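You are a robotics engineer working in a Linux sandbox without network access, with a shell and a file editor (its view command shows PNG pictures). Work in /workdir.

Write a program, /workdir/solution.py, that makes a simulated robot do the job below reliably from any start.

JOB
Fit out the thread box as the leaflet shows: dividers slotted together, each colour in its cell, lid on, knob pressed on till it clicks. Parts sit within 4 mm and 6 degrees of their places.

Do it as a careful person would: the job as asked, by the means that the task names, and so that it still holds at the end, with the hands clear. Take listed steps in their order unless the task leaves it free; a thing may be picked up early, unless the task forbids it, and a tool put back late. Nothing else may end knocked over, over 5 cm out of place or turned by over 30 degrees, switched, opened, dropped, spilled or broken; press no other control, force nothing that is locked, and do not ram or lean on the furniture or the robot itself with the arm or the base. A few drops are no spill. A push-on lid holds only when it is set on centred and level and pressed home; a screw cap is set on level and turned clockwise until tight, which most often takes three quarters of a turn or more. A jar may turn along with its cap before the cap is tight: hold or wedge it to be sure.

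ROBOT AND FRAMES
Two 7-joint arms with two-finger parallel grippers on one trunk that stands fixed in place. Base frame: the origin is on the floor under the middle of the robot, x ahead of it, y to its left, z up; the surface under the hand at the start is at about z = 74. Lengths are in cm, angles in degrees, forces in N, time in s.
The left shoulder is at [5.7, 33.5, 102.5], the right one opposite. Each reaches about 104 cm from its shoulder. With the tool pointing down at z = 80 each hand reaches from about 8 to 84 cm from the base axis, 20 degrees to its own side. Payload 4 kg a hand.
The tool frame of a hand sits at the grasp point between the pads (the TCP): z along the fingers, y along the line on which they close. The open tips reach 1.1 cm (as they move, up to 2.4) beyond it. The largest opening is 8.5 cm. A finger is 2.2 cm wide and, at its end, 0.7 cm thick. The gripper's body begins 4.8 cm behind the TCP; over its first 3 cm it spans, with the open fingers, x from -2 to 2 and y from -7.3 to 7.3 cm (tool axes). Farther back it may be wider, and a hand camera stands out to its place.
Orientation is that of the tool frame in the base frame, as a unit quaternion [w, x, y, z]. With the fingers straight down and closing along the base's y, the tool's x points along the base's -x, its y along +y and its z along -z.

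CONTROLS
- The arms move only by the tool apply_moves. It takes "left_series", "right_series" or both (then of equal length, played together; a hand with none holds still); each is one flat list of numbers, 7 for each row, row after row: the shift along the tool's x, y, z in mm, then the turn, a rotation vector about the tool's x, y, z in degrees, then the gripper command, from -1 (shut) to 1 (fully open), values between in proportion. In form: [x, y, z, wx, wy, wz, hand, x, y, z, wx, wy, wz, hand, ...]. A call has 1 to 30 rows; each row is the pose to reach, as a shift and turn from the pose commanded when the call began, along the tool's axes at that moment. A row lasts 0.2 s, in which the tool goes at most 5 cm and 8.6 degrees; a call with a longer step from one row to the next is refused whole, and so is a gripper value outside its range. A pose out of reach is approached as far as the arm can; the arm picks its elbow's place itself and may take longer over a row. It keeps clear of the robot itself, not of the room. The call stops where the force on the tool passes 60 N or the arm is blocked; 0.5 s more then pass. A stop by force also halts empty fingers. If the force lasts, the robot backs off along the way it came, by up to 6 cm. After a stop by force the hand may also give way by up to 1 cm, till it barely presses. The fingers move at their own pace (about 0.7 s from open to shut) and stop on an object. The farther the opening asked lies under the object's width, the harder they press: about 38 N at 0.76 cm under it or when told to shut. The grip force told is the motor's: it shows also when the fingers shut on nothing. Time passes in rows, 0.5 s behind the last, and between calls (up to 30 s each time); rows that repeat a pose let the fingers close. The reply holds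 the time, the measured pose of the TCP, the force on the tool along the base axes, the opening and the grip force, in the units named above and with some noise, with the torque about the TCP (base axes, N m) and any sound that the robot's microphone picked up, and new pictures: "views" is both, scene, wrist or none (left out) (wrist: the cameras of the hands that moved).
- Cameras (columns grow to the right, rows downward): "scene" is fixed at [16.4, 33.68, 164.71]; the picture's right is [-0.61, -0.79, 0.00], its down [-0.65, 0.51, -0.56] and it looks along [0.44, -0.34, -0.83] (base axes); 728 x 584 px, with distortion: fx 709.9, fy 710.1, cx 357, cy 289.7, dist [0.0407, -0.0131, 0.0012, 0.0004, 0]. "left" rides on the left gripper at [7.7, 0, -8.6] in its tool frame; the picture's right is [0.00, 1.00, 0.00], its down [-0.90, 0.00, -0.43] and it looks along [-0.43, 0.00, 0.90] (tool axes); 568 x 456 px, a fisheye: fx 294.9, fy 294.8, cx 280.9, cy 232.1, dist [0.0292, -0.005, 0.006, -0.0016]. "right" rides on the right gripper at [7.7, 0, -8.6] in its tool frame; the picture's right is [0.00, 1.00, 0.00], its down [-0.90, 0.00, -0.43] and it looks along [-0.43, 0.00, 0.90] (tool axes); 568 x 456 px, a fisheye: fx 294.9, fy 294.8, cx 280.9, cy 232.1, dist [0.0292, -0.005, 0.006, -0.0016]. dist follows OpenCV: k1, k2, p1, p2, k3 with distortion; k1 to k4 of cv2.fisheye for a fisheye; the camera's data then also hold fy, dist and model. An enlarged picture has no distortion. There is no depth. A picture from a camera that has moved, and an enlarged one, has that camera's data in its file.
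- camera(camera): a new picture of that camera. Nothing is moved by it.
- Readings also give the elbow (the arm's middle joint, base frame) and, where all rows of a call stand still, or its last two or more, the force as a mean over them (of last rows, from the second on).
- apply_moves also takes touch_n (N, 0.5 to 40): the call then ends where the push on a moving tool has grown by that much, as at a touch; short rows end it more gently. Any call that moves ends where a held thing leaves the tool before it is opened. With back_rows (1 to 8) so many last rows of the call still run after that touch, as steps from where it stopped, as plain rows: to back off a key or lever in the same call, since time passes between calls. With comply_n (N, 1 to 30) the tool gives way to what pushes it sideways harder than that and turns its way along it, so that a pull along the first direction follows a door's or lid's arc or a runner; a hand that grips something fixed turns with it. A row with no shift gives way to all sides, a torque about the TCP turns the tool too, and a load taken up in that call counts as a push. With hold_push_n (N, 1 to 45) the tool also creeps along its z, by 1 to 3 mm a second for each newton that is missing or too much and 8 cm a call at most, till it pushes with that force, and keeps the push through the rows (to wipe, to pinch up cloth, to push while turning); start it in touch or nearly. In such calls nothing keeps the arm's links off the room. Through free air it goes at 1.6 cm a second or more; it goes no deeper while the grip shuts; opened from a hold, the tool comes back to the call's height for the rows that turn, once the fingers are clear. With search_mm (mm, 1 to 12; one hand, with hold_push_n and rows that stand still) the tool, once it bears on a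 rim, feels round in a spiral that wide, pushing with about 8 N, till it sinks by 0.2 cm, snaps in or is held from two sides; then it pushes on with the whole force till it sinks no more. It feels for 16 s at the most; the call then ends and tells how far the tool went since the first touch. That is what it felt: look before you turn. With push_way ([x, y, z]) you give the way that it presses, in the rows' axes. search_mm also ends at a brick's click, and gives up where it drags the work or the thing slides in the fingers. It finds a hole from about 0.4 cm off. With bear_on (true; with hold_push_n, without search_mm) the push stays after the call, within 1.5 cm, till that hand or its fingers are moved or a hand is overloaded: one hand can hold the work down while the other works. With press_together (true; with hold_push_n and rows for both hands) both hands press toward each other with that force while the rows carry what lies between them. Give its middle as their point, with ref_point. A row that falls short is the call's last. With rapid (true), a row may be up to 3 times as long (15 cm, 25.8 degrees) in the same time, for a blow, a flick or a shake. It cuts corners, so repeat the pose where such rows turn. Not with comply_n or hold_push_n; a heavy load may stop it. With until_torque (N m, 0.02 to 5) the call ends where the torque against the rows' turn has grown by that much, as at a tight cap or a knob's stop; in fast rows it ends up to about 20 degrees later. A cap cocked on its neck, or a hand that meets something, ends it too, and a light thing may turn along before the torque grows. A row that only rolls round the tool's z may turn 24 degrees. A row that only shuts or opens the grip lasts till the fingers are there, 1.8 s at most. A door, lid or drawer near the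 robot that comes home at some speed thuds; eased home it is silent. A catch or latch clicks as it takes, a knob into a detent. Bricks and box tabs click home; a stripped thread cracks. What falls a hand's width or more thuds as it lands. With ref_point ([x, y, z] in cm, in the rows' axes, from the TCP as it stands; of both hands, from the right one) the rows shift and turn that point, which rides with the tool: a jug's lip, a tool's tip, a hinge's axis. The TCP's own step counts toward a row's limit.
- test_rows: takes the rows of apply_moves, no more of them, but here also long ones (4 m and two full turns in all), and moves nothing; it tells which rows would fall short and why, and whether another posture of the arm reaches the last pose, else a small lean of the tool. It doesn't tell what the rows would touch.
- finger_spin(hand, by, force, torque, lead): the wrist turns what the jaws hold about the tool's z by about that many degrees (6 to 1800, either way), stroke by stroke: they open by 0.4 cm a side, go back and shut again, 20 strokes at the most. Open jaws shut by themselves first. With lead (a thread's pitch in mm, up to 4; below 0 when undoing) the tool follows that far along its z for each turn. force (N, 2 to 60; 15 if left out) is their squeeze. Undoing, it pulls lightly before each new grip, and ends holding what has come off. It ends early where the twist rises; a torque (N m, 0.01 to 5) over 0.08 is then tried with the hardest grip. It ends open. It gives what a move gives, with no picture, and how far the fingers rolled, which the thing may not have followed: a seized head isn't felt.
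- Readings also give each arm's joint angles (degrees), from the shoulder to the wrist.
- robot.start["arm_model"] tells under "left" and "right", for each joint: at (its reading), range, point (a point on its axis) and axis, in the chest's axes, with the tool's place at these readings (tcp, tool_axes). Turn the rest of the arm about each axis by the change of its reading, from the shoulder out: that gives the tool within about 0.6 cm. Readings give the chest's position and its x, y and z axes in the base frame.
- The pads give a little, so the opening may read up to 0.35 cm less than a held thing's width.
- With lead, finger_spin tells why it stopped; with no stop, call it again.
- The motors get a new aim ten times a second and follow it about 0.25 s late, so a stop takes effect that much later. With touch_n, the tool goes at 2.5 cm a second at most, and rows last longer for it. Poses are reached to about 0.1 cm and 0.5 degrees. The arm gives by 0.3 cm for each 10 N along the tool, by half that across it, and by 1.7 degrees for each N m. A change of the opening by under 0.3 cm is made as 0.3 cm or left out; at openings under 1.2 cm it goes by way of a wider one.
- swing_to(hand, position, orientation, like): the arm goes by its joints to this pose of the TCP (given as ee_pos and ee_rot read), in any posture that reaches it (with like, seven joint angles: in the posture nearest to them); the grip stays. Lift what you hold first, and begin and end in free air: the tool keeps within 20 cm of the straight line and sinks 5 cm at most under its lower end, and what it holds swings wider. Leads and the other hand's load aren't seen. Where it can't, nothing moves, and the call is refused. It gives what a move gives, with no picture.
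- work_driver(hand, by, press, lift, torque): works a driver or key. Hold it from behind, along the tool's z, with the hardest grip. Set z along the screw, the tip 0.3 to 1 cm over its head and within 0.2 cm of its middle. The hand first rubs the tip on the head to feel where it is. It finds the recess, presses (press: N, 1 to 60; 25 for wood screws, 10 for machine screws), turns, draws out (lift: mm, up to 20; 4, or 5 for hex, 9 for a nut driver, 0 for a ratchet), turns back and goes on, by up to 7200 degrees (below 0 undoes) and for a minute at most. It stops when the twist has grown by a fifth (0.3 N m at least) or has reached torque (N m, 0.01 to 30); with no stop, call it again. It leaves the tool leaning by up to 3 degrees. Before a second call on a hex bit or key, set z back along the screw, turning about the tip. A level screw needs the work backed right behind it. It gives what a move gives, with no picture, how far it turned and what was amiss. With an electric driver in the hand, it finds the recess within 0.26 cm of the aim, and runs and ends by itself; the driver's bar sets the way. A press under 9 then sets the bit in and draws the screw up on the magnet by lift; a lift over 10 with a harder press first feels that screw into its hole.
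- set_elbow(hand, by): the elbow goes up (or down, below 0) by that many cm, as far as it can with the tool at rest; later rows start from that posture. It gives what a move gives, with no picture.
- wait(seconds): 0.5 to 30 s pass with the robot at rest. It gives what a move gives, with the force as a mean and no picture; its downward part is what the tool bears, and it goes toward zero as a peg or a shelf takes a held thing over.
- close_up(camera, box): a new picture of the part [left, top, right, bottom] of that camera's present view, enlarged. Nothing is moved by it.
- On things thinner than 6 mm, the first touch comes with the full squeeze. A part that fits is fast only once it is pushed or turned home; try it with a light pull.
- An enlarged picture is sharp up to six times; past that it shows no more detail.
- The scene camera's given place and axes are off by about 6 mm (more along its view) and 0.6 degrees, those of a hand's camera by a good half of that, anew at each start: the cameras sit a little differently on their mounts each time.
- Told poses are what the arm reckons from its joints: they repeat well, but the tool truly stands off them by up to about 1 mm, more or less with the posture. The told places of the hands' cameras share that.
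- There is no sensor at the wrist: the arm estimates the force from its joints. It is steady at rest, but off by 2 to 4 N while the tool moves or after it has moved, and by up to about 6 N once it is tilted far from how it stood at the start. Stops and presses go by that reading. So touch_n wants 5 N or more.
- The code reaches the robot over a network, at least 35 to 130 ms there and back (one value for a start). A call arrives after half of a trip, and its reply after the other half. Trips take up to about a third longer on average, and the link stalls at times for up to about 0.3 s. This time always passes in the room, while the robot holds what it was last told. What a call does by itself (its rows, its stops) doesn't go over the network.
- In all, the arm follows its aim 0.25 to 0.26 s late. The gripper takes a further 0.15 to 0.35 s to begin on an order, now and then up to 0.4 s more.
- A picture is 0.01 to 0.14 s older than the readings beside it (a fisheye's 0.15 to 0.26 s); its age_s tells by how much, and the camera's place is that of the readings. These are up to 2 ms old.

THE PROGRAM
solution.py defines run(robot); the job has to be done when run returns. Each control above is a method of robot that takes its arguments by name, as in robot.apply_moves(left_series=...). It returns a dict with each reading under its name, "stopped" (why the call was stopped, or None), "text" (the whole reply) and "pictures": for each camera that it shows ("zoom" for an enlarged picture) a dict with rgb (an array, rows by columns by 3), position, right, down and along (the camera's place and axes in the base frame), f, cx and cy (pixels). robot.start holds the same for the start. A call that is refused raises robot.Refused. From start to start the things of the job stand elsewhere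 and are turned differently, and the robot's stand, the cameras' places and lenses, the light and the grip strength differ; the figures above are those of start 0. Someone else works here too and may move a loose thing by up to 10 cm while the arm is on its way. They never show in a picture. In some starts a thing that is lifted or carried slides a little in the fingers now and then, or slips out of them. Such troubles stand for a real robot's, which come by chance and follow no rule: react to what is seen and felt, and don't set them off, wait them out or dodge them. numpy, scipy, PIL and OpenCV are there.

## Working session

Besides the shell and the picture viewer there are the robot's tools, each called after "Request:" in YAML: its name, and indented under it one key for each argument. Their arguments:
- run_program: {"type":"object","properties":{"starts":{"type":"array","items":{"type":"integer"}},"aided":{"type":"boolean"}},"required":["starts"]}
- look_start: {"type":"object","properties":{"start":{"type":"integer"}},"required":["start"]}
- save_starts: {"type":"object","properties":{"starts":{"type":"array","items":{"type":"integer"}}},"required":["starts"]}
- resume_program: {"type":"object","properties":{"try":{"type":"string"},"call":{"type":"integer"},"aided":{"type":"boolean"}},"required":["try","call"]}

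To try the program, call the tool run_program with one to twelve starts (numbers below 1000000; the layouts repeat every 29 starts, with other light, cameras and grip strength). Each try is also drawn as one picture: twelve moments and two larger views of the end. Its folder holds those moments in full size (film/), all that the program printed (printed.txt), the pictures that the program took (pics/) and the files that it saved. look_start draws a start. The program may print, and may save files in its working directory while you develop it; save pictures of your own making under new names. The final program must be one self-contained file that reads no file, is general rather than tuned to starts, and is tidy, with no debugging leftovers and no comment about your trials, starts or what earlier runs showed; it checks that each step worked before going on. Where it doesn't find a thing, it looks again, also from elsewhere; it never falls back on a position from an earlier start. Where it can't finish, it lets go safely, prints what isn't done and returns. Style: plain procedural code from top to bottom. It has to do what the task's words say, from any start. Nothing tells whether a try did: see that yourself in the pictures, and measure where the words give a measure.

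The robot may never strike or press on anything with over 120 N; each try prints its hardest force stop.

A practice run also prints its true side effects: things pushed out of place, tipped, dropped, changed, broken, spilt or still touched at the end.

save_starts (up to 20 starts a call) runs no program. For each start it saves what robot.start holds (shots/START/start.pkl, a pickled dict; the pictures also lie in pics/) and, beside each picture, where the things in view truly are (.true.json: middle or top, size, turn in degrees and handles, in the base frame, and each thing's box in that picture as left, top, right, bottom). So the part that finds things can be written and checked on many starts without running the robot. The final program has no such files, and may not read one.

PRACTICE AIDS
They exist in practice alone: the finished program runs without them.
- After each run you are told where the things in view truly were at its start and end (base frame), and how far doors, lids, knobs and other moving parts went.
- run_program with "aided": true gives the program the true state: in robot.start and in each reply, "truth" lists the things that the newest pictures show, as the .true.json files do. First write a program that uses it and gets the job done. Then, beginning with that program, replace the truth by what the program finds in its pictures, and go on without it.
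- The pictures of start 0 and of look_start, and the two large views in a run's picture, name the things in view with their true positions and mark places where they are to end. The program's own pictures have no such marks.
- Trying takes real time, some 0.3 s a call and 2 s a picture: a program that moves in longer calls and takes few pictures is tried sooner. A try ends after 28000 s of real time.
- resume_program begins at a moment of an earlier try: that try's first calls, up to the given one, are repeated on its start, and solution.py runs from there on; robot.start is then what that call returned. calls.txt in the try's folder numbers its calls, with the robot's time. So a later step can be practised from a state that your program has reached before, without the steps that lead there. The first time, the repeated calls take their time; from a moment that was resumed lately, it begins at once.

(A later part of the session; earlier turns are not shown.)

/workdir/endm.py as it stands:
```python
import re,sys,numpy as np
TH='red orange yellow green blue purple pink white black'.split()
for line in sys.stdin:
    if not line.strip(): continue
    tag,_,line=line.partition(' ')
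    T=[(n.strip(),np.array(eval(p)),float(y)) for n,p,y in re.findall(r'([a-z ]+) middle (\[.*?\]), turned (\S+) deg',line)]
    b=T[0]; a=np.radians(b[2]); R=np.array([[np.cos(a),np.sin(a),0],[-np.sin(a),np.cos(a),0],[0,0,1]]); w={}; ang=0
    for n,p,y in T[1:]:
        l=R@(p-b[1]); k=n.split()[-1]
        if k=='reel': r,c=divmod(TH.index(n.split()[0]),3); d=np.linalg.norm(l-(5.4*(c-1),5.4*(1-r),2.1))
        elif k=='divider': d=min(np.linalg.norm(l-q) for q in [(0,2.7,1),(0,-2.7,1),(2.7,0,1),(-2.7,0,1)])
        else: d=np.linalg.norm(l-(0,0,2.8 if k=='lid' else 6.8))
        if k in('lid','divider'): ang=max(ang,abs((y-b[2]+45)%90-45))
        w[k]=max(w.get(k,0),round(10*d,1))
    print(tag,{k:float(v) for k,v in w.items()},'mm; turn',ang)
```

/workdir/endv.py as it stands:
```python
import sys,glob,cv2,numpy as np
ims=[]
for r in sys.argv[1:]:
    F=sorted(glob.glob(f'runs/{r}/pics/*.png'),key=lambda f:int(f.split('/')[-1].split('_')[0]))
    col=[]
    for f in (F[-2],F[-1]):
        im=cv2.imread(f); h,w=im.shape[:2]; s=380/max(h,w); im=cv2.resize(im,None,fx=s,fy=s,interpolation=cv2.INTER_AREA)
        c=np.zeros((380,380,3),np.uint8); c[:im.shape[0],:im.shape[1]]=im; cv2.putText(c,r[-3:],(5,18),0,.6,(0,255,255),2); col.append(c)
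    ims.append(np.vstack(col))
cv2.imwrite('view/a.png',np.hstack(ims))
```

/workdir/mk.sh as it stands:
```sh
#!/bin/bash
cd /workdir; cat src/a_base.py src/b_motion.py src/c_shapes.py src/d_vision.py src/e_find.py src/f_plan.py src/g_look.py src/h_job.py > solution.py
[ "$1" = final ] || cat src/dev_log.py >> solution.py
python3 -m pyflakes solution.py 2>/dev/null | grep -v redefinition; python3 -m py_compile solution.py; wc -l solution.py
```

Request:
run_program:
  starts: [575,576,577,578,579,580,581,584,585,586,587,588]

```text
start 575: the program ran to its end; ended at 970 s after 446 calls; force stops 0; side effects: none; picture: runs/050_start575/film.png
truly, at the start (base frame, cm): thread box middle [63.9, -1.4, 76.8], turned -85.0 degrees; slotted divider middle [64.9, 28.2, 76.4], turned -90.0 degrees; slotted divider middle [68.7, 28.2, 76.4], turned -90.0 degrees; slotted divider middle [72.5, 28.2, 76.4], turned -90.0 degrees; slotted divider middle [76.3, 28.2, 76.4], turned -90.0 degrees; red reel middle [50.8, 31.5, 77.5], turned -90.0 degrees; orange reel middle [52.2, 38.3, 77.5], turned 177.0 degrees; yellow reel middle [42.5, 38.0, 75.7], turned -93.0 degrees; green reel middle [49.5, -31.8, 77.5], turned -48.0 degrees; blue reel middle [47.9, 22.5, 77.5], turned -165.0 degrees; purple reel middle [50.9, -17.6, 77.5], turned 61.0 degrees; pink reel middle [54.3, 23.0, 77.5], turned -139.0 degrees; white reel middle [48.2, 12.5, 76.9], turned -118.0 degrees; black reel middle [58.3, 31.6, 77.5], turned -90.0 degrees; window lid middle [66.4, -35.6, 78.2], turned 89.0 degrees; lid knob middle [47.7, -42.1, 75.7], turned -25.0 degrees
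truly, at the end (base frame, cm): 
Setback: the black is no longer where it was.
The thread box is fitted out.

start 576: the program ran to its end; ended at 1111 s after 503 calls; force stops 0; side effects: none; picture: runs/050_start576/film.png
truly, at the start (base frame, cm): thread box middle [58.7, 1.4, 76.8], turned 173.0 degrees; slotted divider middle [64.9, 28.2, 76.4], turned -90.0 degrees; slotted divider middle [68.7, 28.2, 76.4], turned -90.0 degrees; slotted divider middle [72.5, 28.2, 76.4], turned -90.0 degrees; slotted divider middle [76.3, 28.2, 76.4], turned -90.0 degrees; red reel middle [50.8, 31.5, 77.5], turned -90.0 degrees; orange reel middle [54.8, 38.1, 77.5], turned 147.0 degrees; yellow reel middle [57.7, 16.1, 77.5], turned -149.0 degrees; green reel middle [52.3, -18.8, 77.5], turned -98.0 degrees; blue reel middle [48.4, 18.1, 77.5], turned 33.0 degrees; purple reel middle [48.8, -40.2, 77.5], turned 24.0 degrees; pink reel middle [59.9, 22.1, 77.5], turned -66.0 degrees; white reel middle [50.8, 24.9, 77.5], turned -90.0 degrees; black reel middle [42.9, 37.2, 75.7], turned 92.0 degrees; window lid middle [72.5, -34.8, 78.2], turned -112.0 degrees; lid knob middle [51.9, -29.2, 75.7], turned -80.0 degrees
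truly, at the end (base frame, cm): 
Setback: the first lower divider slipped out of the fingers.
Setback: the first upper divider slipped out of the fingers.
The thread box is fitted out.

start 577: the program ran to its end; ended at 1032 s after 484 calls; force stops 0; side effects: none; picture: runs/050_start577/film.png
truly, at the start (base frame, cm): thread box middle [63.7, 4.9, 76.8], turned -1.0 degrees; slotted divider middle [64.9, 33.2, 76.4], turned -90.0 degrees; slotted divider middle [68.7, 33.2, 76.4], turned -90.0 degrees; slotted divider middle [72.5, 33.2, 76.4], turned -90.0 degrees; slotted divider middle [76.3, 33.2, 76.4], turned -90.0 degrees; red reel middle [43.2, 32.7, 75.7], turned 89.0 degrees; orange reel middle [58.3, 43.2, 77.5], turned -90.0 degrees; yellow reel middle [49.6, 38.7, 77.5], turned -6.0 degrees; green reel middle [49.8, -15.3, 77.5], turned 165.0 degrees; blue reel middle [58.3, 23.2, 77.5], turned -90.0 degrees; purple reel middle [50.8, -35.0, 77.5], turned 16.0 degrees; pink reel middle [56.4, 30.3, 77.5], turned -23.0 degrees; white reel middle [48.0, 25.8, 77.5], turned 89.0 degrees; black reel middle [58.3, 36.6, 77.5], turned -90.0 degrees; window lid middle [71.6, -30.5, 78.2], turned 102.0 degrees; lid knob middle [55.4, -26.0, 75.7], turned -133.0 degrees
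truly, at the end (base frame, cm): thread box middle [63.0, 4.5, 76.8], turned 0.0 degrees; slotted divider middle [63.0, 7.2, 77.8], turned 0.0 degrees; slotted divider middle [63.0, 1.8, 77.8], turned 0.0 degrees; slotted divider middle [65.7, 4.5, 77.8], turned -90.0 degrees; slotted divider middle [60.3, 4.5, 77.8], turned -90.0 degrees; red reel middle [57.6, 9.9, 78.9], turned 5.0 degrees; orange reel middle [63.0, 9.9, 78.9], turned -90.0 degrees; yellow reel middle [68.4, 9.8, 78.9], turned -6.0 degrees; green reel middle [57.6, 4.6, 78.9], turned 166.0 degrees; blue reel middle [63.1, 4.5, 78.9], turned -89.0 degrees; purple reel middle [68.4, 4.6, 78.9], turned 17.0 degrees; pink reel middle [57.6, -0.9, 78.9], turned -23.0 degrees; white reel middle [63.1, -0.9, 78.9], turned 89.0 degrees; black reel middle [68.4, -0.8, 78.9], turned -90.0 degrees; window lid middle [63.1, 4.5, 79.6], turned 90.0 degrees; lid knob middle [63.1, 4.5, 83.6], turned -135.0 degrees
Setback: the second lower divider slipped out of the fingers.
The thread box is fitted out.

start 578: the program ran to its end; ended at 993 s after 476 calls; force stops 0; side effects: none; picture: runs/050_start578/film.png
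truly, at the start (base frame, cm): thread box middle [61.2, 0.9, 76.8], turned -179.0 degrees; slotted divider middle [64.9, 28.2, 76.4], turned -90.0 degrees; slotted divider middle [68.7, 28.2, 76.4], turned -90.0 degrees; slotted divider middle [72.5, 28.2, 76.4], turned -90.0 degrees; slotted divider middle [76.3, 28.2, 76.4], turned -90.0 degrees; red reel middle [42.3, 31.2, 75.7], turned -93.0 degrees; orange reel middle [58.3, 38.2, 77.5], turned -90.0 degrees; yellow reel middle [48.8, 38.3, 77.5], turned -17.0 degrees; green reel middle [42.5, -40.1, 75.7], turned -90.0 degrees; blue reel middle [58.2, 14.9, 77.5], turned -164.0 degrees; purple reel middle [49.5, -17.1, 77.5], turned -179.0 degrees; pink reel middle [57.0, 23.2, 77.5], turned -91.0 degrees; white reel middle [49.7, 19.1, 77.5], turned -7.0 degrees; black reel middle [58.2, 29.7, 77.5], turned 111.0 degrees; window lid middle [68.1, -28.0, 78.2], turned -90.0 degrees; lid knob middle [54.7, -47.0, 75.1], turned -151.0 degrees
truly, at the end (base frame, cm): thread box middle [61.0, 0.8, 76.8], turned -179.0 degrees; slotted divider middle [61.1, -1.8, 77.8], turned -179.0 degrees; slotted divider middle [61.0, 3.6, 77.8], turned -179.0 degrees; slotted divider middle [58.3, 0.8, 77.8], turned -89.0 degrees; slotted divider middle [63.7, 1.0, 77.8], turned -89.0 degrees; red reel middle [66.5, -4.4, 78.9], turned 153.0 degrees; orange reel middle [61.2, -4.7, 78.9], turned -89.0 degrees; yellow reel middle [55.7, -4.7, 78.9], turned -16.0 degrees; green reel middle [66.5, 1.0, 78.9], turned 165.0 degrees; blue reel middle [61.1, 0.8, 78.9], turned -162.0 degrees; purple reel middle [55.7, 0.7, 78.9], turned -179.0 degrees; pink reel middle [66.5, 6.5, 78.9], turned -92.0 degrees; white reel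 middle [60.9, 6.2, 78.9], turned -1.0 degrees; black reel middle [55.5, 6.0, 78.9], turned 112.0 degrees; window lid middle [61.1, 1.0, 79.6], turned -89.0 degrees; lid knob middle [61.1, 1.0, 83.6], turned 121.0 degrees
The thread box is fitted out.

start 579: the program ran to its end; ended at 1096 s after 462 calls; force stops 0; side effects: none; picture: runs/050_start579/film.png
truly, at the start (base frame, cm): thread box middle [70.0, -5.7, 76.8], turned -89.0 degrees; slotted divider middle [69.9, 28.2, 76.4], turned -90.0 degrees; slotted divider middle [73.7, 28.2, 76.4], turned -90.0 degrees; slotted divider middle [77.5, 28.2, 76.4], turned -90.0 degrees; slotted divider middle [81.3, 28.2, 76.4], turned -90.0 degrees; red reel middle [56.5, 17.7, 77.5], turned 162.0 degrees; orange reel middle [63.3, 38.2, 77.5], turned -90.0 degrees; yellow reel middle [55.8, 38.2, 77.5], turned -90.0 degrees; green reel middle [55.6, -28.3, 77.5], turned -91.0 degrees; blue reel middle [62.5, 19.3, 77.5], turned -132.0 degrees; purple reel middle [60.2, -20.2, 77.5], turned -136.0 degrees; pink reel middle [58.1, 8.5, 76.9], turned -26.0 degrees; white reel middle [64.9, 27.3, 77.5], turned 144.0 degrees; black reel middle [58.7, 32.6, 77.5], turned 50.0 degrees; window lid middle [74.2, -40.9, 78.2], turned -146.0 degrees; lid knob middle [58.7, -39.5, 75.7], turned 124.0 degrees
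truly, at the end (base frame, cm): thread box middle [69.5, -5.0, 76.8], turned -89.0 degrees; slotted divider middle [72.2, -5.0, 77.8], turned -89.0 degrees; slotted divider middle [66.8, -5.0, 77.8], turned -89.0 degrees; slotted divider middle [69.5, -7.7, 77.8], turned 0.0 degrees; slotted divider middle [69.5, -2.3, 77.8], turned 0.0 degrees; red reel middle [74.8, 0.4, 78.9], turned 133.0 degrees; orange reel middle [74.9, -4.9, 78.9], turned -89.0 degrees; yellow reel middle [75.0, -10.3, 78.9], turned -90.0 degrees; green reel middle [69.4, 0.4, 78.9], turned -90.0 degrees; blue reel middle [69.4, -5.0, 78.9], turned -132.0 degrees; purple reel middle [69.5, -10.5, 78.9], turned -135.0 degrees; pink reel middle [64.0, 0.3, 78.9], turned -25.0 degrees; white reel middle [64.0, -5.1, 78.9], turned 145.0 degrees; black reel middle [64.2, -10.5, 78.9], turned 51.0 degrees; window lid middle [69.5, -5.0, 79.6], turned -179.0 degrees; lid knob middle [69.5, -5.0, 83.6], turned 126.0 degrees
Setback: the second upper divider is not where it was set down.
Setback: the white is no longer where it was.
The thread box is fitted out.

start 580: the program ran to its end; ended at 1097 s after 501 calls; force stops 0; side effects: none; picture: runs/050_start580/film.png
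truly, at the start (base frame, cm): thread box middle [63.0, -8.0, 76.8], turned -74.0 degrees; slotted divider middle [69.9, 23.2, 76.4], turned -90.0 degrees; slotted divider middle [73.7, 23.2, 76.4], turned -90.0 degrees; slotted divider middle [77.5, 23.2, 76.4], turned -90.0 degrees; slotted divider middle [81.3, 23.2, 76.4], turned -90.0 degrees; red reel middle [53.2, 9.4, 77.5], turned -90.0 degrees; orange reel middle [59.6, 25.8, 77.5], turned 0.0 degrees; yellow reel middle [55.0, 34.3, 77.5], turned -169.0 degrees; green reel middle [55.6, -38.1, 77.5], turned -174.0 degrees; blue reel middle [65.3, 34.0, 77.5], turned -30.0 degrees; purple reel middle [54.6, -28.1, 77.5], turned -119.0 degrees; pink reel middle [63.3, 19.9, 77.5], turned -90.0 degrees; white reel middle [54.5, 18.1, 77.5], turned 87.0 degrees; black reel middle [52.5, 27.4, 77.5], turned 42.0 degrees; window lid middle [69.7, -36.3, 78.2], turned -86.0 degrees; lid knob middle [51.7, -47.3, 75.7], turned 43.0 degrees
truly, at the end (base frame, cm): 
Setback: the second upper divider slipped out of the fingers.
Setback: the black slipped out of the fingers.
The thread box is fitted out.

start 581: the program ran to its end; ended at 1109 s after 527 calls; force stops 0; side effects: none; picture: runs/050_start581/film.png
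truly, at the start (base frame, cm): thread box middle [67.2, -9.8, 76.8], turned -8.0 degrees; slotted divider middle [69.9, 18.2, 76.4], turned -90.0 degrees; slotted divider middle [73.7, 18.2, 76.4], turned -90.0 degrees; slotted divider middle [77.5, 18.2, 76.4], turned -90.0 degrees; slotted divider middle [81.3, 18.2, 76.4], turned -90.0 degrees; red reel middle [59.7, 7.2, 77.5], turned -77.0 degrees; orange reel middle [63.3, 28.2, 77.5], turned -90.0 degrees; yellow reel middle [55.5, 22.3, 77.5], turned -31.0 degrees; green reel middle [62.3, -38.2, 77.5], turned -123.0 degrees; blue reel middle [53.1, 7.5, 77.5], turned 88.0 degrees; purple reel middle [60.9, -46.8, 77.5], turned -34.0 degrees; pink reel middle [47.6, 15.3, 75.7], turned 90.0 degrees; white reel middle [55.3, 28.4, 77.5], turned 39.0 degrees; black reel middle [63.3, 21.6, 77.5], turned -90.0 degrees; window lid middle [78.4, -44.6, 78.2], turned 114.0 degrees; lid knob middle [48.6, -48.9, 75.1], turned -6.0 degrees
truly, at the end (base frame, cm): thread box middle [66.6, -9.7, 76.8], turned -7.0 degrees; slotted divider middle [66.9, -6.9, 77.8], turned -7.0 degrees; slotted divider middle [66.2, -12.3, 77.8], turned -7.0 degrees; slotted divider middle [69.2, -9.9, 77.8], turned -97.0 degrees; slotted divider middle [63.8, -9.3, 77.8], turned -97.0 degrees; red reel middle [61.9, -3.6, 78.9], turned -85.0 degrees; orange reel middle [67.1, -4.4, 78.9], turned -78.0 degrees; yellow reel middle [72.6, -5.0, 78.9], turned -10.0 degrees; green reel middle [61.2, -8.9, 78.9], turned -134.0 degrees; blue reel middle [66.5, -9.7, 78.9], turned -167.0 degrees; purple reel middle [72.0, -10.3, 78.9], turned -26.0 degrees; pink reel middle [60.6, -14.3, 78.9], turned -91.0 degrees; white reel middle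 [65.9, -15.0, 78.9], turned 48.0 degrees; black reel middle [71.3, -15.9, 78.9], turned -81.0 degrees; window lid middle [66.6, -9.6, 79.6], turned 83.0 degrees; lid knob middle [66.6, -9.6, 83.6], turned -14.0 degrees
Setback: the green slipped out of the fingers.
Setback: the blue slipped out of the fingers.
Setback: stopped in row 1 (left hand): the held thing left the tool; the commanded pose is now the measured one.
The thread box is fitted out.

start 584: the program ran to its end; ended at 930 s after 431 calls; force stops 0; side effects: none; picture: runs/050_start584/film.png
truly, at the start (base frame, cm): thread box middle [64.1, 10.6, 76.8], turned -10.0 degrees; slotted divider middle [64.9, 38.2, 76.4], turned -90.0 degrees; slotted divider middle [68.7, 38.2, 76.4], turned -90.0 degrees; slotted divider middle [72.5, 38.2, 76.4], turned -90.0 degrees; slotted divider middle [76.3, 38.2, 76.4], turned -90.0 degrees; red reel middle [42.5, 40.9, 75.7], turned -91.0 degrees; orange reel middle [58.3, 48.2, 77.5], turned -90.0 degrees; yellow reel middle [52.8, 41.8, 77.5], turned 179.0 degrees; green reel middle [51.3, -14.8, 77.5], turned -90.0 degrees; blue reel middle [48.3, 28.0, 77.5], turned 83.0 degrees; purple reel middle [51.3, -7.8, 77.5], turned -90.0 degrees; pink reel middle [59.0, 39.4, 77.5], turned 77.0 degrees; white reel middle [50.8, 34.9, 77.5], turned -90.0 degrees; black reel middle [54.8, 27.5, 77.5], turned -40.0 degrees; window lid middle [65.8, -13.2, 78.2], turned 8.0 degrees; lid knob middle [56.5, -26.2, 75.7], turned 19.0 degrees
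truly, at the end (base frame, cm): 
The thread box is fitted out.

start 585: the program ran to its end; ended at 1009 s after 470 calls; force stops 0; side effects: none; picture: runs/050_start585/film.png
truly, at the start (base frame, cm): thread box middle [64.2, -1.6, 76.8], turned -92.0 degrees; slotted divider middle [64.9, 28.2, 76.4], turned -90.0 degrees; slotted divider middle [68.7, 28.2, 76.4], turned -90.0 degrees; slotted divider middle [72.5, 28.2, 76.4], turned -90.0 degrees; slotted divider middle [76.3, 28.2, 76.4], turned -90.0 degrees; red reel middle [51.6, 31.3, 77.5], turned 86.0 degrees; orange reel middle [56.6, 38.6, 77.5], turned 65.0 degrees; yellow reel middle [42.9, 38.6, 75.7], turned 85.0 degrees; green reel middle [51.1, -47.0, 75.7], turned -1.0 degrees; blue reel middle [53.4, 15.9, 77.5], turned -140.0 degrees; purple reel middle [54.8, -28.3, 77.5], turned 98.0 degrees; pink reel middle [54.2, 25.3, 77.5], turned -159.0 degrees; white reel middle [47.8, 23.6, 77.5], turned -13.0 degrees; black reel middle [58.3, 31.5, 77.5], turned -90.0 degrees; window lid middle [72.3, -33.4, 78.2], turned 79.0 degrees; lid knob middle [50.0, -26.9, 75.7], turned -117.0 degrees
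truly, at the end (base frame, cm): thread box middle [63.7, -0.9, 76.8], turned -92.0 degrees; slotted divider middle [66.4, -1.0, 77.8], turned -92.0 degrees; slotted divider middle [61.0, -0.8, 77.8], turned -92.0 degrees; slotted divider middle [63.6, -3.6, 77.8], turned -2.0 degrees; slotted divider middle [63.8, 1.8, 77.8], turned -3.0 degrees; red reel middle [69.2, 4.3, 78.9], turned 84.0 degrees; orange reel middle [69.1, -1.0, 78.9], turned 63.0 degrees; yellow reel middle [68.9, -6.5, 78.9], turned -88.0 degrees; green reel middle [63.9, 4.5, 78.9], turned 87.0 degrees; blue reel middle [63.7, -0.8, 78.9], turned -142.0 degrees; purple reel middle [63.5, -6.2, 78.9], turned 96.0 degrees; pink reel middle [58.5, 4.7, 78.9], turned -161.0 degrees; white reel middle [58.2, -0.7, 78.9], turned -14.0 degrees; black reel middle [58.0, -6.1, 78.9], turned -92.0 degrees; window lid middle [63.7, -0.8, 79.6], turned 88.0 degrees; lid knob middle [63.7, -0.8, 83.6], turned -118.0 degrees
Setback: the pink is no longer where it was.
The thread box is fitted out.

start 586: the program ran to its end; ended at 988 s after 449 calls; force stops 0; side effects: none; picture: runs/050_start586/film.png
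truly, at the start (base frame, cm): thread box middle [65.0, -4.4, 76.8], turned -87.0 degrees; slotted divider middle [64.9, 23.2, 76.4], turned -90.0 degrees; slotted divider middle [68.7, 23.2, 76.4], turned -90.0 degrees; slotted divider middle [72.5, 23.2, 76.4], turned -90.0 degrees; slotted divider middle [76.3, 23.2, 76.4], turned -90.0 degrees; red reel middle [50.8, 26.5, 77.5], turned -90.0 degrees; orange reel middle [58.3, 33.2, 77.5], turned -90.0 degrees; yellow reel middle [50.8, 33.2, 77.5], turned -90.0 degrees; green reel middle [47.9, -53.2, 75.7], turned 175.0 degrees; blue reel middle [58.4, 18.0, 77.5], turned 7.0 degrees; purple reel middle [49.1, -22.4, 77.5], turned 81.0 degrees; pink reel middle [51.7, 9.6, 77.5], turned -90.0 degrees; white reel middle [48.0, 16.7, 77.5], turned -172.0 degrees; black reel middle [59.5, 24.0, 77.5], turned 119.0 degrees; window lid middle [69.2, -43.3, 78.1], turned 171.0 degrees; lid knob middle [49.4, -33.4, 75.7], turned 136.0 degrees
truly, at the end (base frame, cm): thread box middle [64.5, -3.9, 76.8], turned -87.0 degrees; slotted divider middle [67.2, -3.8, 77.8], turned 93.0 degrees; slotted divider middle [61.8, -4.0, 77.8], turned -87.0 degrees; slotted divider middle [64.6, -6.6, 77.8], turned 3.0 degrees; slotted divider middle [64.4, -1.2, 77.8], turned 2.0 degrees; red reel middle [69.6, 1.8, 78.9], turned -88.0 degrees; orange reel middle [69.9, -3.7, 78.9], turned -88.0 degrees; yellow reel middle [70.3, -9.1, 78.9], turned -72.0 degrees; green reel middle [64.3, 1.5, 78.9], turned 5.0 degrees; blue reel middle [64.5, -3.9, 78.9], turned -81.0 degrees; purple reel middle [64.8, -9.3, 78.9], turned 84.0 degrees; pink reel middle [58.8, 1.4, 78.9], turned -87.0 degrees; white reel middle [59.3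, -4.1, 78.9], turned -169.0 degrees; black reel middle [59.3, -9.5, 78.9], turned 122.0 degrees; window lid middle [64.6, -3.8, 79.6], turned -178.0 degrees; lid knob middle [64.6, -3.8, 83.6], turned 139.0 degrees
Setback: the blue is no longer where it was.
The thread box is fitted out.

start 587: the program ran to its end; ended at 1155 s after 520 calls; force stops 0; side effects: none; picture: runs/050_start587/film.png
truly, at the start (base frame, cm): thread box middle [69.4, -4.7, 76.8], turned 100.0 degrees; slotted divider middle [69.9, 23.2, 76.4], turned -90.0 degrees; slotted divider middle [73.7, 23.2, 76.4], turned -90.0 degrees; slotted divider middle [77.5, 23.2, 76.4], turned -90.0 degrees; slotted divider middle [81.3, 23.2, 76.4], turned -90.0 degrees; red reel middle [53.9, 13.5, 77.5], turned -93.0 degrees; orange reel middle [63.3, 33.2, 77.5], turned -90.0 degrees; yellow reel middle [55.8, 33.2, 77.5], turned -90.0 degrees; green reel middle [59.8, -24.7, 77.5], turned -150.0 degrees; blue reel middle [61.7, 10.8, 77.5], turned 0.0 degrees; purple reel middle [60.0, -40.1, 77.5], turned 113.0 degrees; pink reel middle [63.3, 17.8, 77.5], turned -33.0 degrees; white reel middle [54.8, 23.5, 77.5], turned 10.0 degrees; black reel middle [61.6, 24.7, 77.5], turned 56.0 degrees; window lid middle [74.9, -38.8, 78.2], turned -170.0 degrees; lid knob middle [53.7, -48.0, 75.1], turned 164.0 degrees
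truly, at the end (base frame, cm): thread box middle [68.7, -4.3, 76.8], turned 100.0 degrees; slotted divider middle [66.0, -4.7, 77.8], turned -80.0 degrees; slotted divider middle [71.3, -3.8, 77.8], turned -80.0 degrees; slotted divider middle [68.2, -1.6, 77.8], turned 10.0 degrees; slotted divider middle [69.2, -6.9, 77.8], turned 10.0 degrees; red reel middle [64.2, -10.5, 78.9], turned -98.0 degrees; orange reel middle [63.4, -5.2, 78.9], turned -96.0 degrees; yellow reel middle [62.5, 0.2, 78.9], turned -86.0 degrees; green reel middle [69.6, -9.6, 78.9], turned -153.0 degrees; blue reel middle [68.6, -4.3, 78.9], turned 9.0 degrees; purple reel middle [67.8, 1.0, 78.9], turned 122.0 degrees; pink reel middle [75.0, -8.7, 78.9], turned -8.0 degrees; white reel middle [74.1, -3.4, 78.9], turned 20.0 degrees; black reel middle [73.1, 1.9, 78.9], turned 50.0 degrees; window lid middle [68.6, -4.2, 79.6], turned -170.0 degrees; lid knob middle [68.6, -4.2, 83.6], turned 115.0 degrees
Setback: the first upper divider slipped out of the fingers.
Setback: the fingers missed the yellow.
The thread box is fitted out.

start 588: the program ran to its end; ended at 751 s after 374 calls; force stops 0; side effects: none; picture: runs/050_start588/film.png
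truly, at the start (base frame, cm): thread box middle [70.0, 0.7, 76.8], turned -85.0 degrees; slotted divider middle [69.9, 28.2, 76.4], turned -90.0 degrees; slotted divider middle [73.7, 28.2, 76.4], turned -90.0 degrees; slotted divider middle [77.5, 28.2, 76.4], turned -90.0 degrees; slotted divider middle [81.3, 28.2, 76.4], turned -90.0 degrees; red reel middle [56.1, 28.1, 77.5], turned 164.0 degrees; orange reel middle [55.6, 16.0, 77.5], turned 7.0 degrees; yellow reel middle [53.8, 38.3, 77.5], turned 152.0 degrees; green reel middle [46.9, -42.8, 76.9], turned -2.0 degrees; blue reel middle [63.3, 18.2, 77.5], turned -90.0 degrees; purple reel middle [57.6, -29.1, 77.5], turned -177.0 degrees; pink reel middle [64.8, 24.8, 77.5], turned 145.0 degrees; white reel middle [55.8, 22.3, 77.5], turned -21.0 degrees; black reel middle [63.3, 31.6, 77.5], turned -90.0 degrees; window lid middle [74.1, -35.9, 78.2], turned 115.0 degrees; lid knob middle [56.2, -40.2, 75.7], turned -65.0 degrees
truly, at the end (base frame, cm): 
The thread box is fitted out.
```

```bash
cd /workdir && python3 endm.py <<'EOF'
577 thread box middle [63.0, 4.5, 76.8], turned 0.0 degrees; slotted divider middle [63.0, 7.2, 77.8], turned 0.0 degrees; slotted divider middle [63.0, 1.8, 77.8], turned 0.0 degrees; slotted divider middle [65.7, 4.5, 77.8], turned -90.0 degrees; slotted divider middle [60.3, 4.5, 77.8], turned -90.0 degrees; red reel middle [57.6, 9.9, 78.9], turned 5.0 degrees; orange reel middle [63.0, 9.9, 78.9], turned -90.0 degrees; yellow reel middle [68.4, 9.8, 78.9], turned -6.0 degrees; green reel middle [57.6, 4.6, 78.9], turned 166.0 degrees; blue reel middle [63.1, 4.5, 78.9], turned -89.0 degrees; purple reel middle [68.4, 4.6, 78.9], turned 17.0 degrees; pink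 reel middle [57.6, -0.9, 78.9], turned -23.0 degrees; white reel middle [63.1, -0.9, 78.9], turned 89.0 degrees; black reel middle [68.4, -0.8, 78.9], turned -90.0 degrees; window lid middle [63.1, 4.5, 79.6], turned 90.0 degrees; lid knob middle [63.1, 4.5, 83.6], turned -135.0 degrees
578 thread box middle [61.0, 0.8, 76.8], turned -179.0 degrees; slotted divider middle [61.1, -1.8, 77.8], turned -179.0 degrees; slotted divider middle [61.0, 3.6, 77.8], turned -179.0 degrees; slotted divider middle [58.3, 0.8, 77.8], turned -89.0 degrees; slotted divider middle [63.7, 1.0, 77.8], turned -89.0 degrees; red reel middle [66.5, -4.4, 78.9], turned 153.0 degrees; orange reel middle [61.2, -4.7, 78.9], turned -89.0 degrees; yellow reel middle [55.7, -4.7, 78.9], turned -16.0 degrees; green reel middle [66.5, 1.0, 78.9], turned 165.0 degrees; blue reel middle [61.1, 0.8, 78.9], turned -162.0 degrees; purple reel middle [55.7, 0.7, 78.9], turned -179.0 degrees; pink reel middle [66.5, 6.5, 78.9], turned -92.0 degrees; white reel middle [60.9, 6.2, 78.9], turned -1.0 degrees; black reel middle [55.5, 6.0, 78.9], turned 112.0 degrees; window lid middle [61.1, 1.0, 79.6], turned -89.0 degrees; lid knob middle [61.1, 1.0, 83.6], turned 121.0 degrees
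579 thread box middle [69.5, -5.0, 76.8], turned -89.0 degrees; slotted divider middle [72.2, -5.0, 77.8], turned -89.0 degrees; slotted divider middle [66.8, -5.0, 77.8], turned -89.0 degrees; slotted divider middle [69.5, -7.7, 77.8], turned 0.0 degrees; slotted divider middle [69.5, -2.3, 77.8], turned 0.0 degrees; red reel middle [74.8, 0.4, 78.9], turned 133.0 degrees; orange reel middle [74.9, -4.9, 78.9], turned -89.0 degrees; yellow reel middle [75.0, -10.3, 78.9], turned -90.0 degrees; green reel middle [69.4, 0.4, 78.9], turned -90.0 degrees; blue reel middle [69.4, -5.0, 78.9], turned -132.0 degrees; purple reel middle [69.5, -10.5, 78.9], turned -135.0 degrees; pink reel middle [64.0, 0.3, 78.9], turned -25.0 degrees; white reel middle [64.0, -5.1, 78.9], turned 145.0 degrees; black reel middle [64.2, -10.5, 78.9], turned 51.0 degrees; window lid middle [69.5, -5.0, 79.6], turned -179.0 degrees; lid knob middle [69.5, -5.0, 83.6], turned 126.0 degrees
581 thread box middle [66.6, -9.7, 76.8], turned -7.0 degrees; slotted divider middle [66.9, -6.9, 77.8], turned -7.0 degrees; slotted divider middle [66.2, -12.3, 77.8], turned -7.0 degrees; slotted divider middle [69.2, -9.9, 77.8], turned -97.0 degrees; slotted divider middle [63.8, -9.3, 77.8], turned -97.0 degrees; red reel middle [61.9, -3.6, 78.9], turned -85.0 degrees; orange reel middle [67.1, -4.4, 78.9], turned -78.0 degrees; yellow reel middle [72.6, -5.0, 78.9], turned -10.0 degrees; green reel middle [61.2, -8.9, 78.9], turned -134.0 degrees; blue reel middle [66.5, -9.7, 78.9], turned -167.0 degrees; purple reel middle [72.0, -10.3, 78.9], turned -26.0 degrees; pink reel middle [60.6, -14.3, 78.9], turned -91.0 degrees; white reel middle [65.9, -15.0, 78.9], turned 48.0 degrees; black reel middle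 [71.3, -15.9, 78.9], turned -81.0 degrees; window lid middle [66.6, -9.6, 79.6], turned 83.0 degrees; lid knob middle [66.6, -9.6, 83.6], turned -14.0 degrees
585 thread box middle [63.7, -0.9, 76.8], turned -92.0 degrees; slotted divider middle [66.4, -1.0, 77.8], turned -92.0 degrees; slotted divider middle [61.0, -0.8, 77.8], turned -92.0 degrees; slotted divider middle [63.6, -3.6, 77.8], turned -2.0 degrees; slotted divider middle [63.8, 1.8, 77.8], turned -3.0 degrees; red reel middle [69.2, 4.3, 78.9], turned 84.0 degrees; orange reel middle [69.1, -1.0, 78.9], turned 63.0 degrees; yellow reel middle [68.9, -6.5, 78.9], turned -88.0 degrees; green reel middle [63.9, 4.5, 78.9], turned 87.0 degrees; blue reel middle [63.7, -0.8, 78.9], turned -142.0 degrees; purple reel middle [63.5, -6.2, 78.9], turned 96.0 degrees; pink reel middle [58.5, 4.7, 78.9], turned -161.0 degrees; white reel middle [58.2, -0.7, 78.9], turned -14.0 degrees; black reel middle [58.0, -6.1, 78.9], turned -92.0 degrees; window lid middle [63.7, -0.8, 79.6], turned 88.0 degrees; lid knob middle [63.7, -0.8, 83.6], turned -118.0 degrees
586 thread box middle [64.5, -3.9, 76.8], turned -87.0 degrees; slotted divider middle [67.2, -3.8, 77.8], turned 93.0 degrees; slotted divider middle [61.8, -4.0, 77.8], turned -87.0 degrees; slotted divider middle [64.6, -6.6, 77.8], turned 3.0 degrees; slotted divider middle [64.4, -1.2, 77.8], turned 2.0 degrees; red reel middle [69.6, 1.8, 78.9], turned -88.0 degrees; orange reel middle [69.9, -3.7, 78.9], turned -88.0 degrees; yellow reel middle [70.3, -9.1, 78.9], turned -72.0 degrees; green reel middle [64.3, 1.5, 78.9], turned 5.0 degrees; blue reel middle [64.5, -3.9, 78.9], turned -81.0 degrees; purple reel middle [64.8, -9.3, 78.9], turned 84.0 degrees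; pink reel middle [58.8, 1.4, 78.9], turned -87.0 degrees; white reel middle [59.3, -4.1, 78.9], turned -169.0 degrees; black reel middle [59.3, -9.5, 78.9], turned 122.0 degrees; window lid middle [64.6, -3.8, 79.6], turned -178.0 degrees; lid knob middle [64.6, -3.8, 83.6], turned 139.0 degrees
587 thread box middle [68.7, -4.3, 76.8], turned 100.0 degrees; slotted divider middle [66.0, -4.7, 77.8], turned -80.0 degrees; slotted divider middle [71.3, -3.8, 77.8], turned -80.0 degrees; slotted divider middle [68.2, -1.6, 77.8], turned 10.0 degrees; slotted divider middle [69.2, -6.9, 77.8], turned 10.0 degrees; red reel middle [64.2, -10.5, 78.9], turned -98.0 degrees; orange reel middle [63.4, -5.2, 78.9], turned -96.0 degrees; yellow reel middle [62.5, 0.2, 78.9], turned -86.0 degrees; green reel middle [69.6, -9.6, 78.9], turned -153.0 degrees; blue reel middle [68.6, -4.3, 78.9], turned 9.0 degrees; purple reel middle [67.8, 1.0, 78.9], turned 122.0 degrees; pink reel middle [75.0, -8.7, 78.9], turned -8.0 degrees; white reel middle [74.1, -3.4, 78.9], turned 20.0 degrees; black reel middle [73.1, 1.9, 78.9], turned 50.0 degrees; window lid middle [68.6, -4.2, 79.6], turned -170.0 degrees; lid knob middle [68.6, -4.2, 83.6], turned 115.0 degrees
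EOF
python3 endv.py 050_start575 050_start576 050_start580 050_start584 050_start588; tail -n +1 runs/050_start581/calls.txt | grep -n -i "left the tool" 
```

```text
577 {'divider': 0.0, 'reel': 1.0, 'lid': 1.0, 'knob': 1.0} mm; turn 0
578 {'divider': 1.5, 'reel': 2.8, 'lid': 2.2, 'knob': 2.2} mm; turn 0
579 {'divider': 0.5, 'reel': 1.4, 'lid': 0.0, 'knob': 0.0} mm; turn 1.0
581 {'divider': 1.5, 'reel': 1.8, 'lid': 1.0, 'knob': 1.0} mm; turn 0
585 {'divider': 0.1, 'reel': 1.2, 'lid': 1.0, 'knob': 1.0} mm; turn 1.0
586 {'divider': 0.4, 'reel': 2.1, 'lid': 1.4, 'knob': 1.4} mm; turn 1.0
587 {'divider': 0.8, 'reel': 1.3, 'lid': 1.4, 'knob': 1.4} mm; turn 0
```

View /workdir/view/a.png

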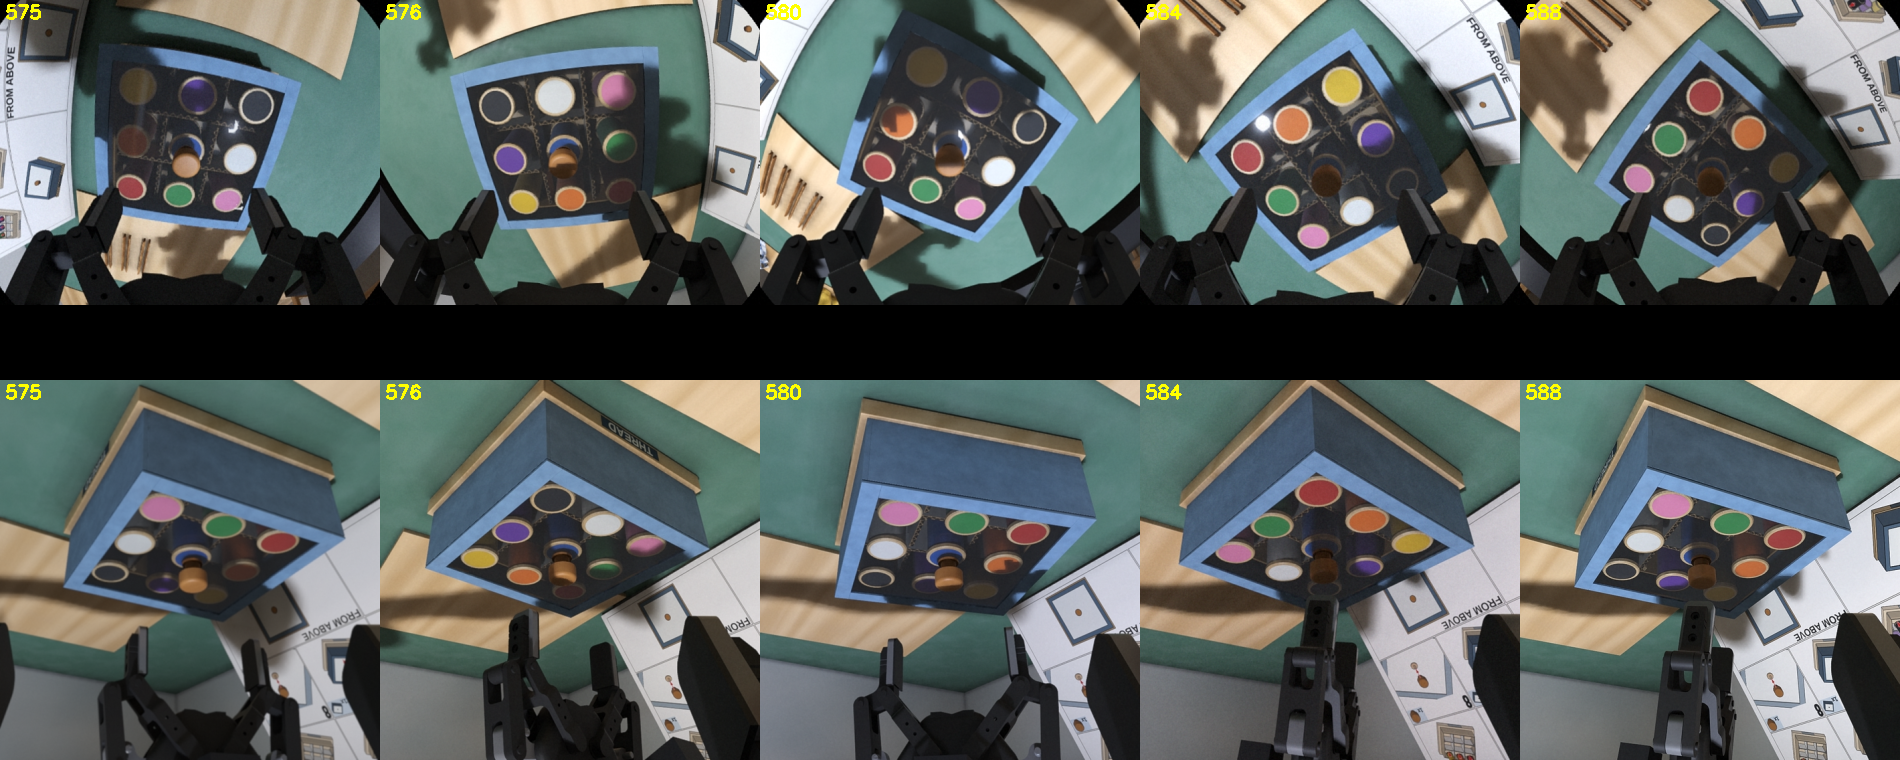

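```bash
cd /workdir && sed -n '1,6p' runs/050_start579/calls.txt | cut -c1-200; echo ...; awk 'NR>=140 && NR<=185' runs/050_start579/calls.txt | cut -c1-130; ls runs/050_start579/pics | sed -n '36,62p' | tr '\n' ' '
```

```text
1 7.6 s swing_to
2 15.5 s swing_to
3 19.1 s apply_moves
4 19.2 s camera
5 23.7 s apply_moves
6 23.8 s camera
...
140 316.7 s camera
141 321.1 s apply_moves
142 321.2 s camera
143 323.5 s apply_moves
144 323.5 s camera
145 326.0 s apply_moves
146 326.1 s camera
147 328.6 s apply_moves
148 328.7 s camera
149 332.9 s apply_moves
150 333.0 s camera
151 336.8 s apply_moves
152 340.4 s apply_moves
153 340.5 s camera
154 344.9 s apply_moves
155 345.0 s camera
156 347.3 s apply_moves
157 347.4 s camera
158 349.8 s apply_moves
159 349.9 s camera
160 352.4 s apply_moves
161 352.5 s camera
162 356.7 s apply_moves
163 356.8 s camera
164 360.9 s apply_moves
165 369.6 s apply_moves
166 376.3 s apply_moves
167 377.9 s apply_moves
168 377.9 s camera
169 384.7 s apply_moves
170 390.6 s apply_moves
171 390.6 s camera
172 397.4 s apply_moves
173 399.4 s apply_moves
174 399.5 s camera
175 416.4 s apply_moves
176 421.2 s apply_moves
177 427.3 s apply_moves
178 432.8 s apply_moves
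179 432.8 s camera
180 438.3 s apply_moves
181 438.4 s camera
182 439.2 s apply_moves
183 441.2 s apply_moves
184 443.0 s apply_moves
185 446.2 s apply_moves
054_left.png 063_left.json 063_left.png 064_zoom.json 064_zoom.png 074_left.json 074_left.png 075_zoom.json 075_zoom.png 081_left.json 081_left.png 083_left.json 083_left.png 092_left.json 092_left.png 093_zoom.json 093_zoom.png 103_left.json 103_left.png 104_zoom.json 104_zoom.png 110_left.json 110_left.png 112_left.json 112_left.png 120_left.json 120_left.png 
```

```bash
cd /workdir && ls runs/050_start579/pics/*.png | sed -n '30,40p' | tr '\n' ' '; python3 - <<'EOF'
import cv2,glob,numpy as np
F=sorted(glob.glob('runs/050_start579/pics/*.png'))
S=[f for f in F if 119<=int(f.split('/')[-1].split('_')[0])<=134]; print(S)
ims=[cv2.resize(cv2.imread(f),(700,562)) for f in S[:4]]
cv2.imwrite('view/a.png',np.vstack([np.hstack(ims[:2]),np.hstack(ims[2:4])]))
EOF
awk 'NR>=118 && NR<=136' runs/050_start579/calls.txt | tr '\n' ';'
```

```text
runs/050_start579/pics/112_left.png runs/050_start579/pics/120_left.png runs/050_start579/pics/121_zoom.png runs/050_start579/pics/131_left.png runs/050_start579/pics/132_zoom.png runs/050_start579/pics/138_left.png runs/050_start579/pics/140_left.png runs/050_start579/pics/148_left.png runs/050_start579/pics/149_zoom.png runs/050_start579/pics/159_left.png runs/050_start579/pics/160_zoom.png ['runs/050_start579/pics/120_left.png', 'runs/050_start579/pics/121_zoom.png', 'runs/050_start579/pics/131_left.png', 'runs/050_start579/pics/132_zoom.png']
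118 269.1 s apply_moves;119 271.1 s apply_moves;120 272.9 s apply_moves;121 274.9 s apply_moves;122 279.1 s apply_moves;123 279.2 s camera;124 279.3 s close_up;125 281.8 s apply_moves;126 287.2 s apply_moves;127 290.2 s apply_moves;128 292.9 s apply_moves;129 294.5 s apply_moves;130 296.5 s apply_moves;131 298.1 s apply_moves;132 299.3 s apply_moves;133 299.4 s camera;134 299.5 s close_up;135 301.0 s apply_moves;136 304.8 s apply_moves;
```

View /workdir/view/a.png

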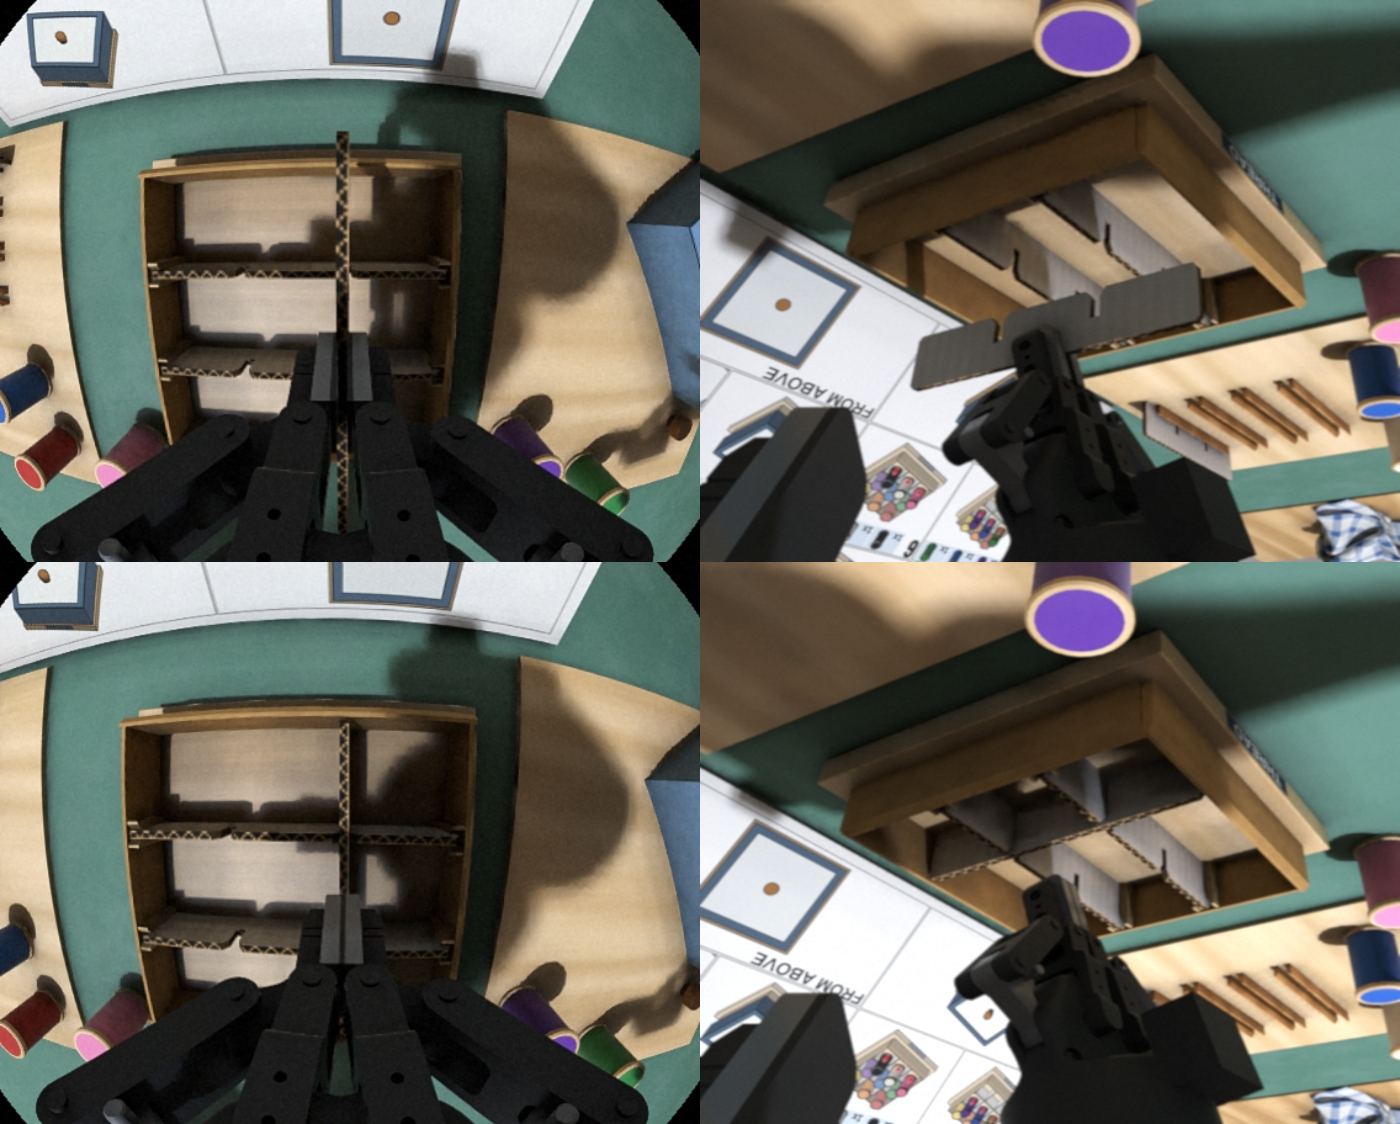

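```bash
cd /workdir && python3 - <<'EOF'
import cv2,glob,numpy as np
S=[f'runs/050_start579/pics/{n}.png' for n in ('159_left','160_zoom')]
cv2.imwrite('view/a.png',np.hstack([cv2.resize(cv2.imread(f),(760,610)) for f in S]))
EOF
cat runs/050_start581/printed.txt; cat runs/050_start587/printed.txt
```

```text
Setback: the green slipped out of the fingers.
Setback: the blue slipped out of the fingers.
Setback: stopped in row 1 (left hand): the held thing left the tool; the commanded pose is now the measured one.
The thread box is fitted out.
Setback: the first upper divider slipped out of the fingers.
Setback: the fingers missed the yellow.
The thread box is fitted out.
```

View /workdir/view/a.png

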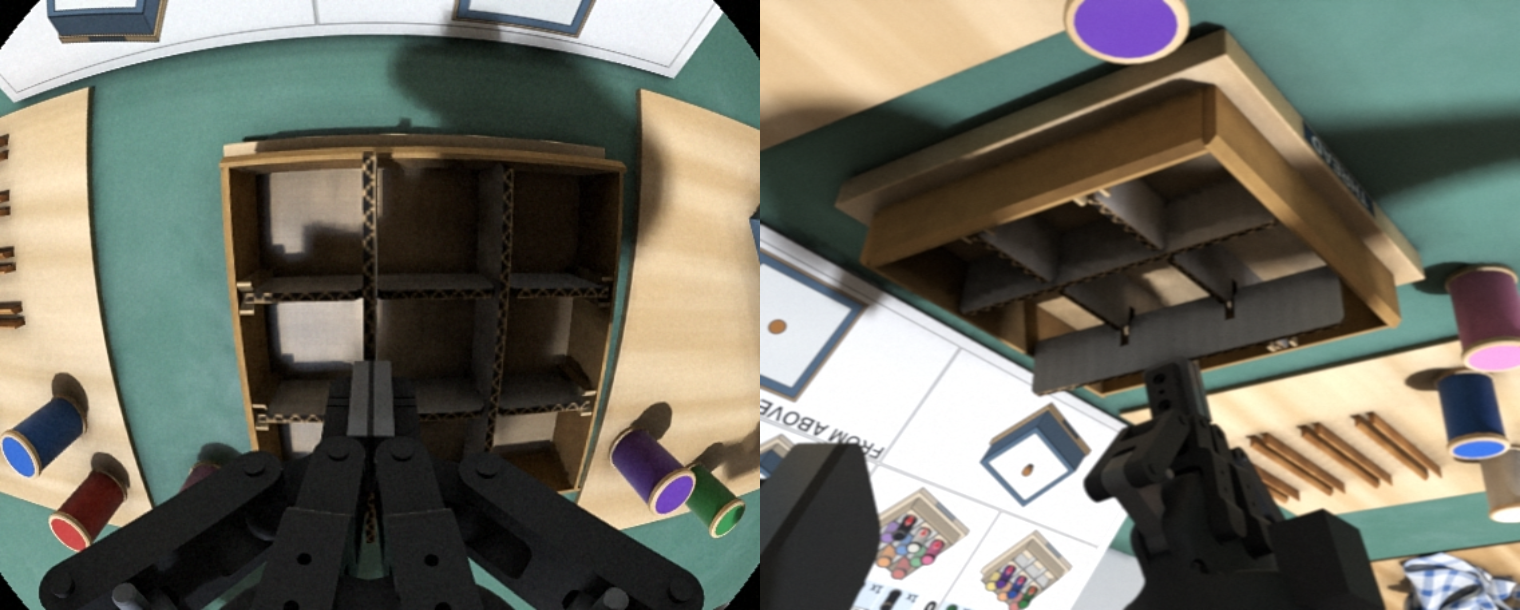

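```bash
cd /workdir && echo "dict(only=ORDER[:4])" > inject.txt && ./mk.sh
```

```text
1968 solution.py
```

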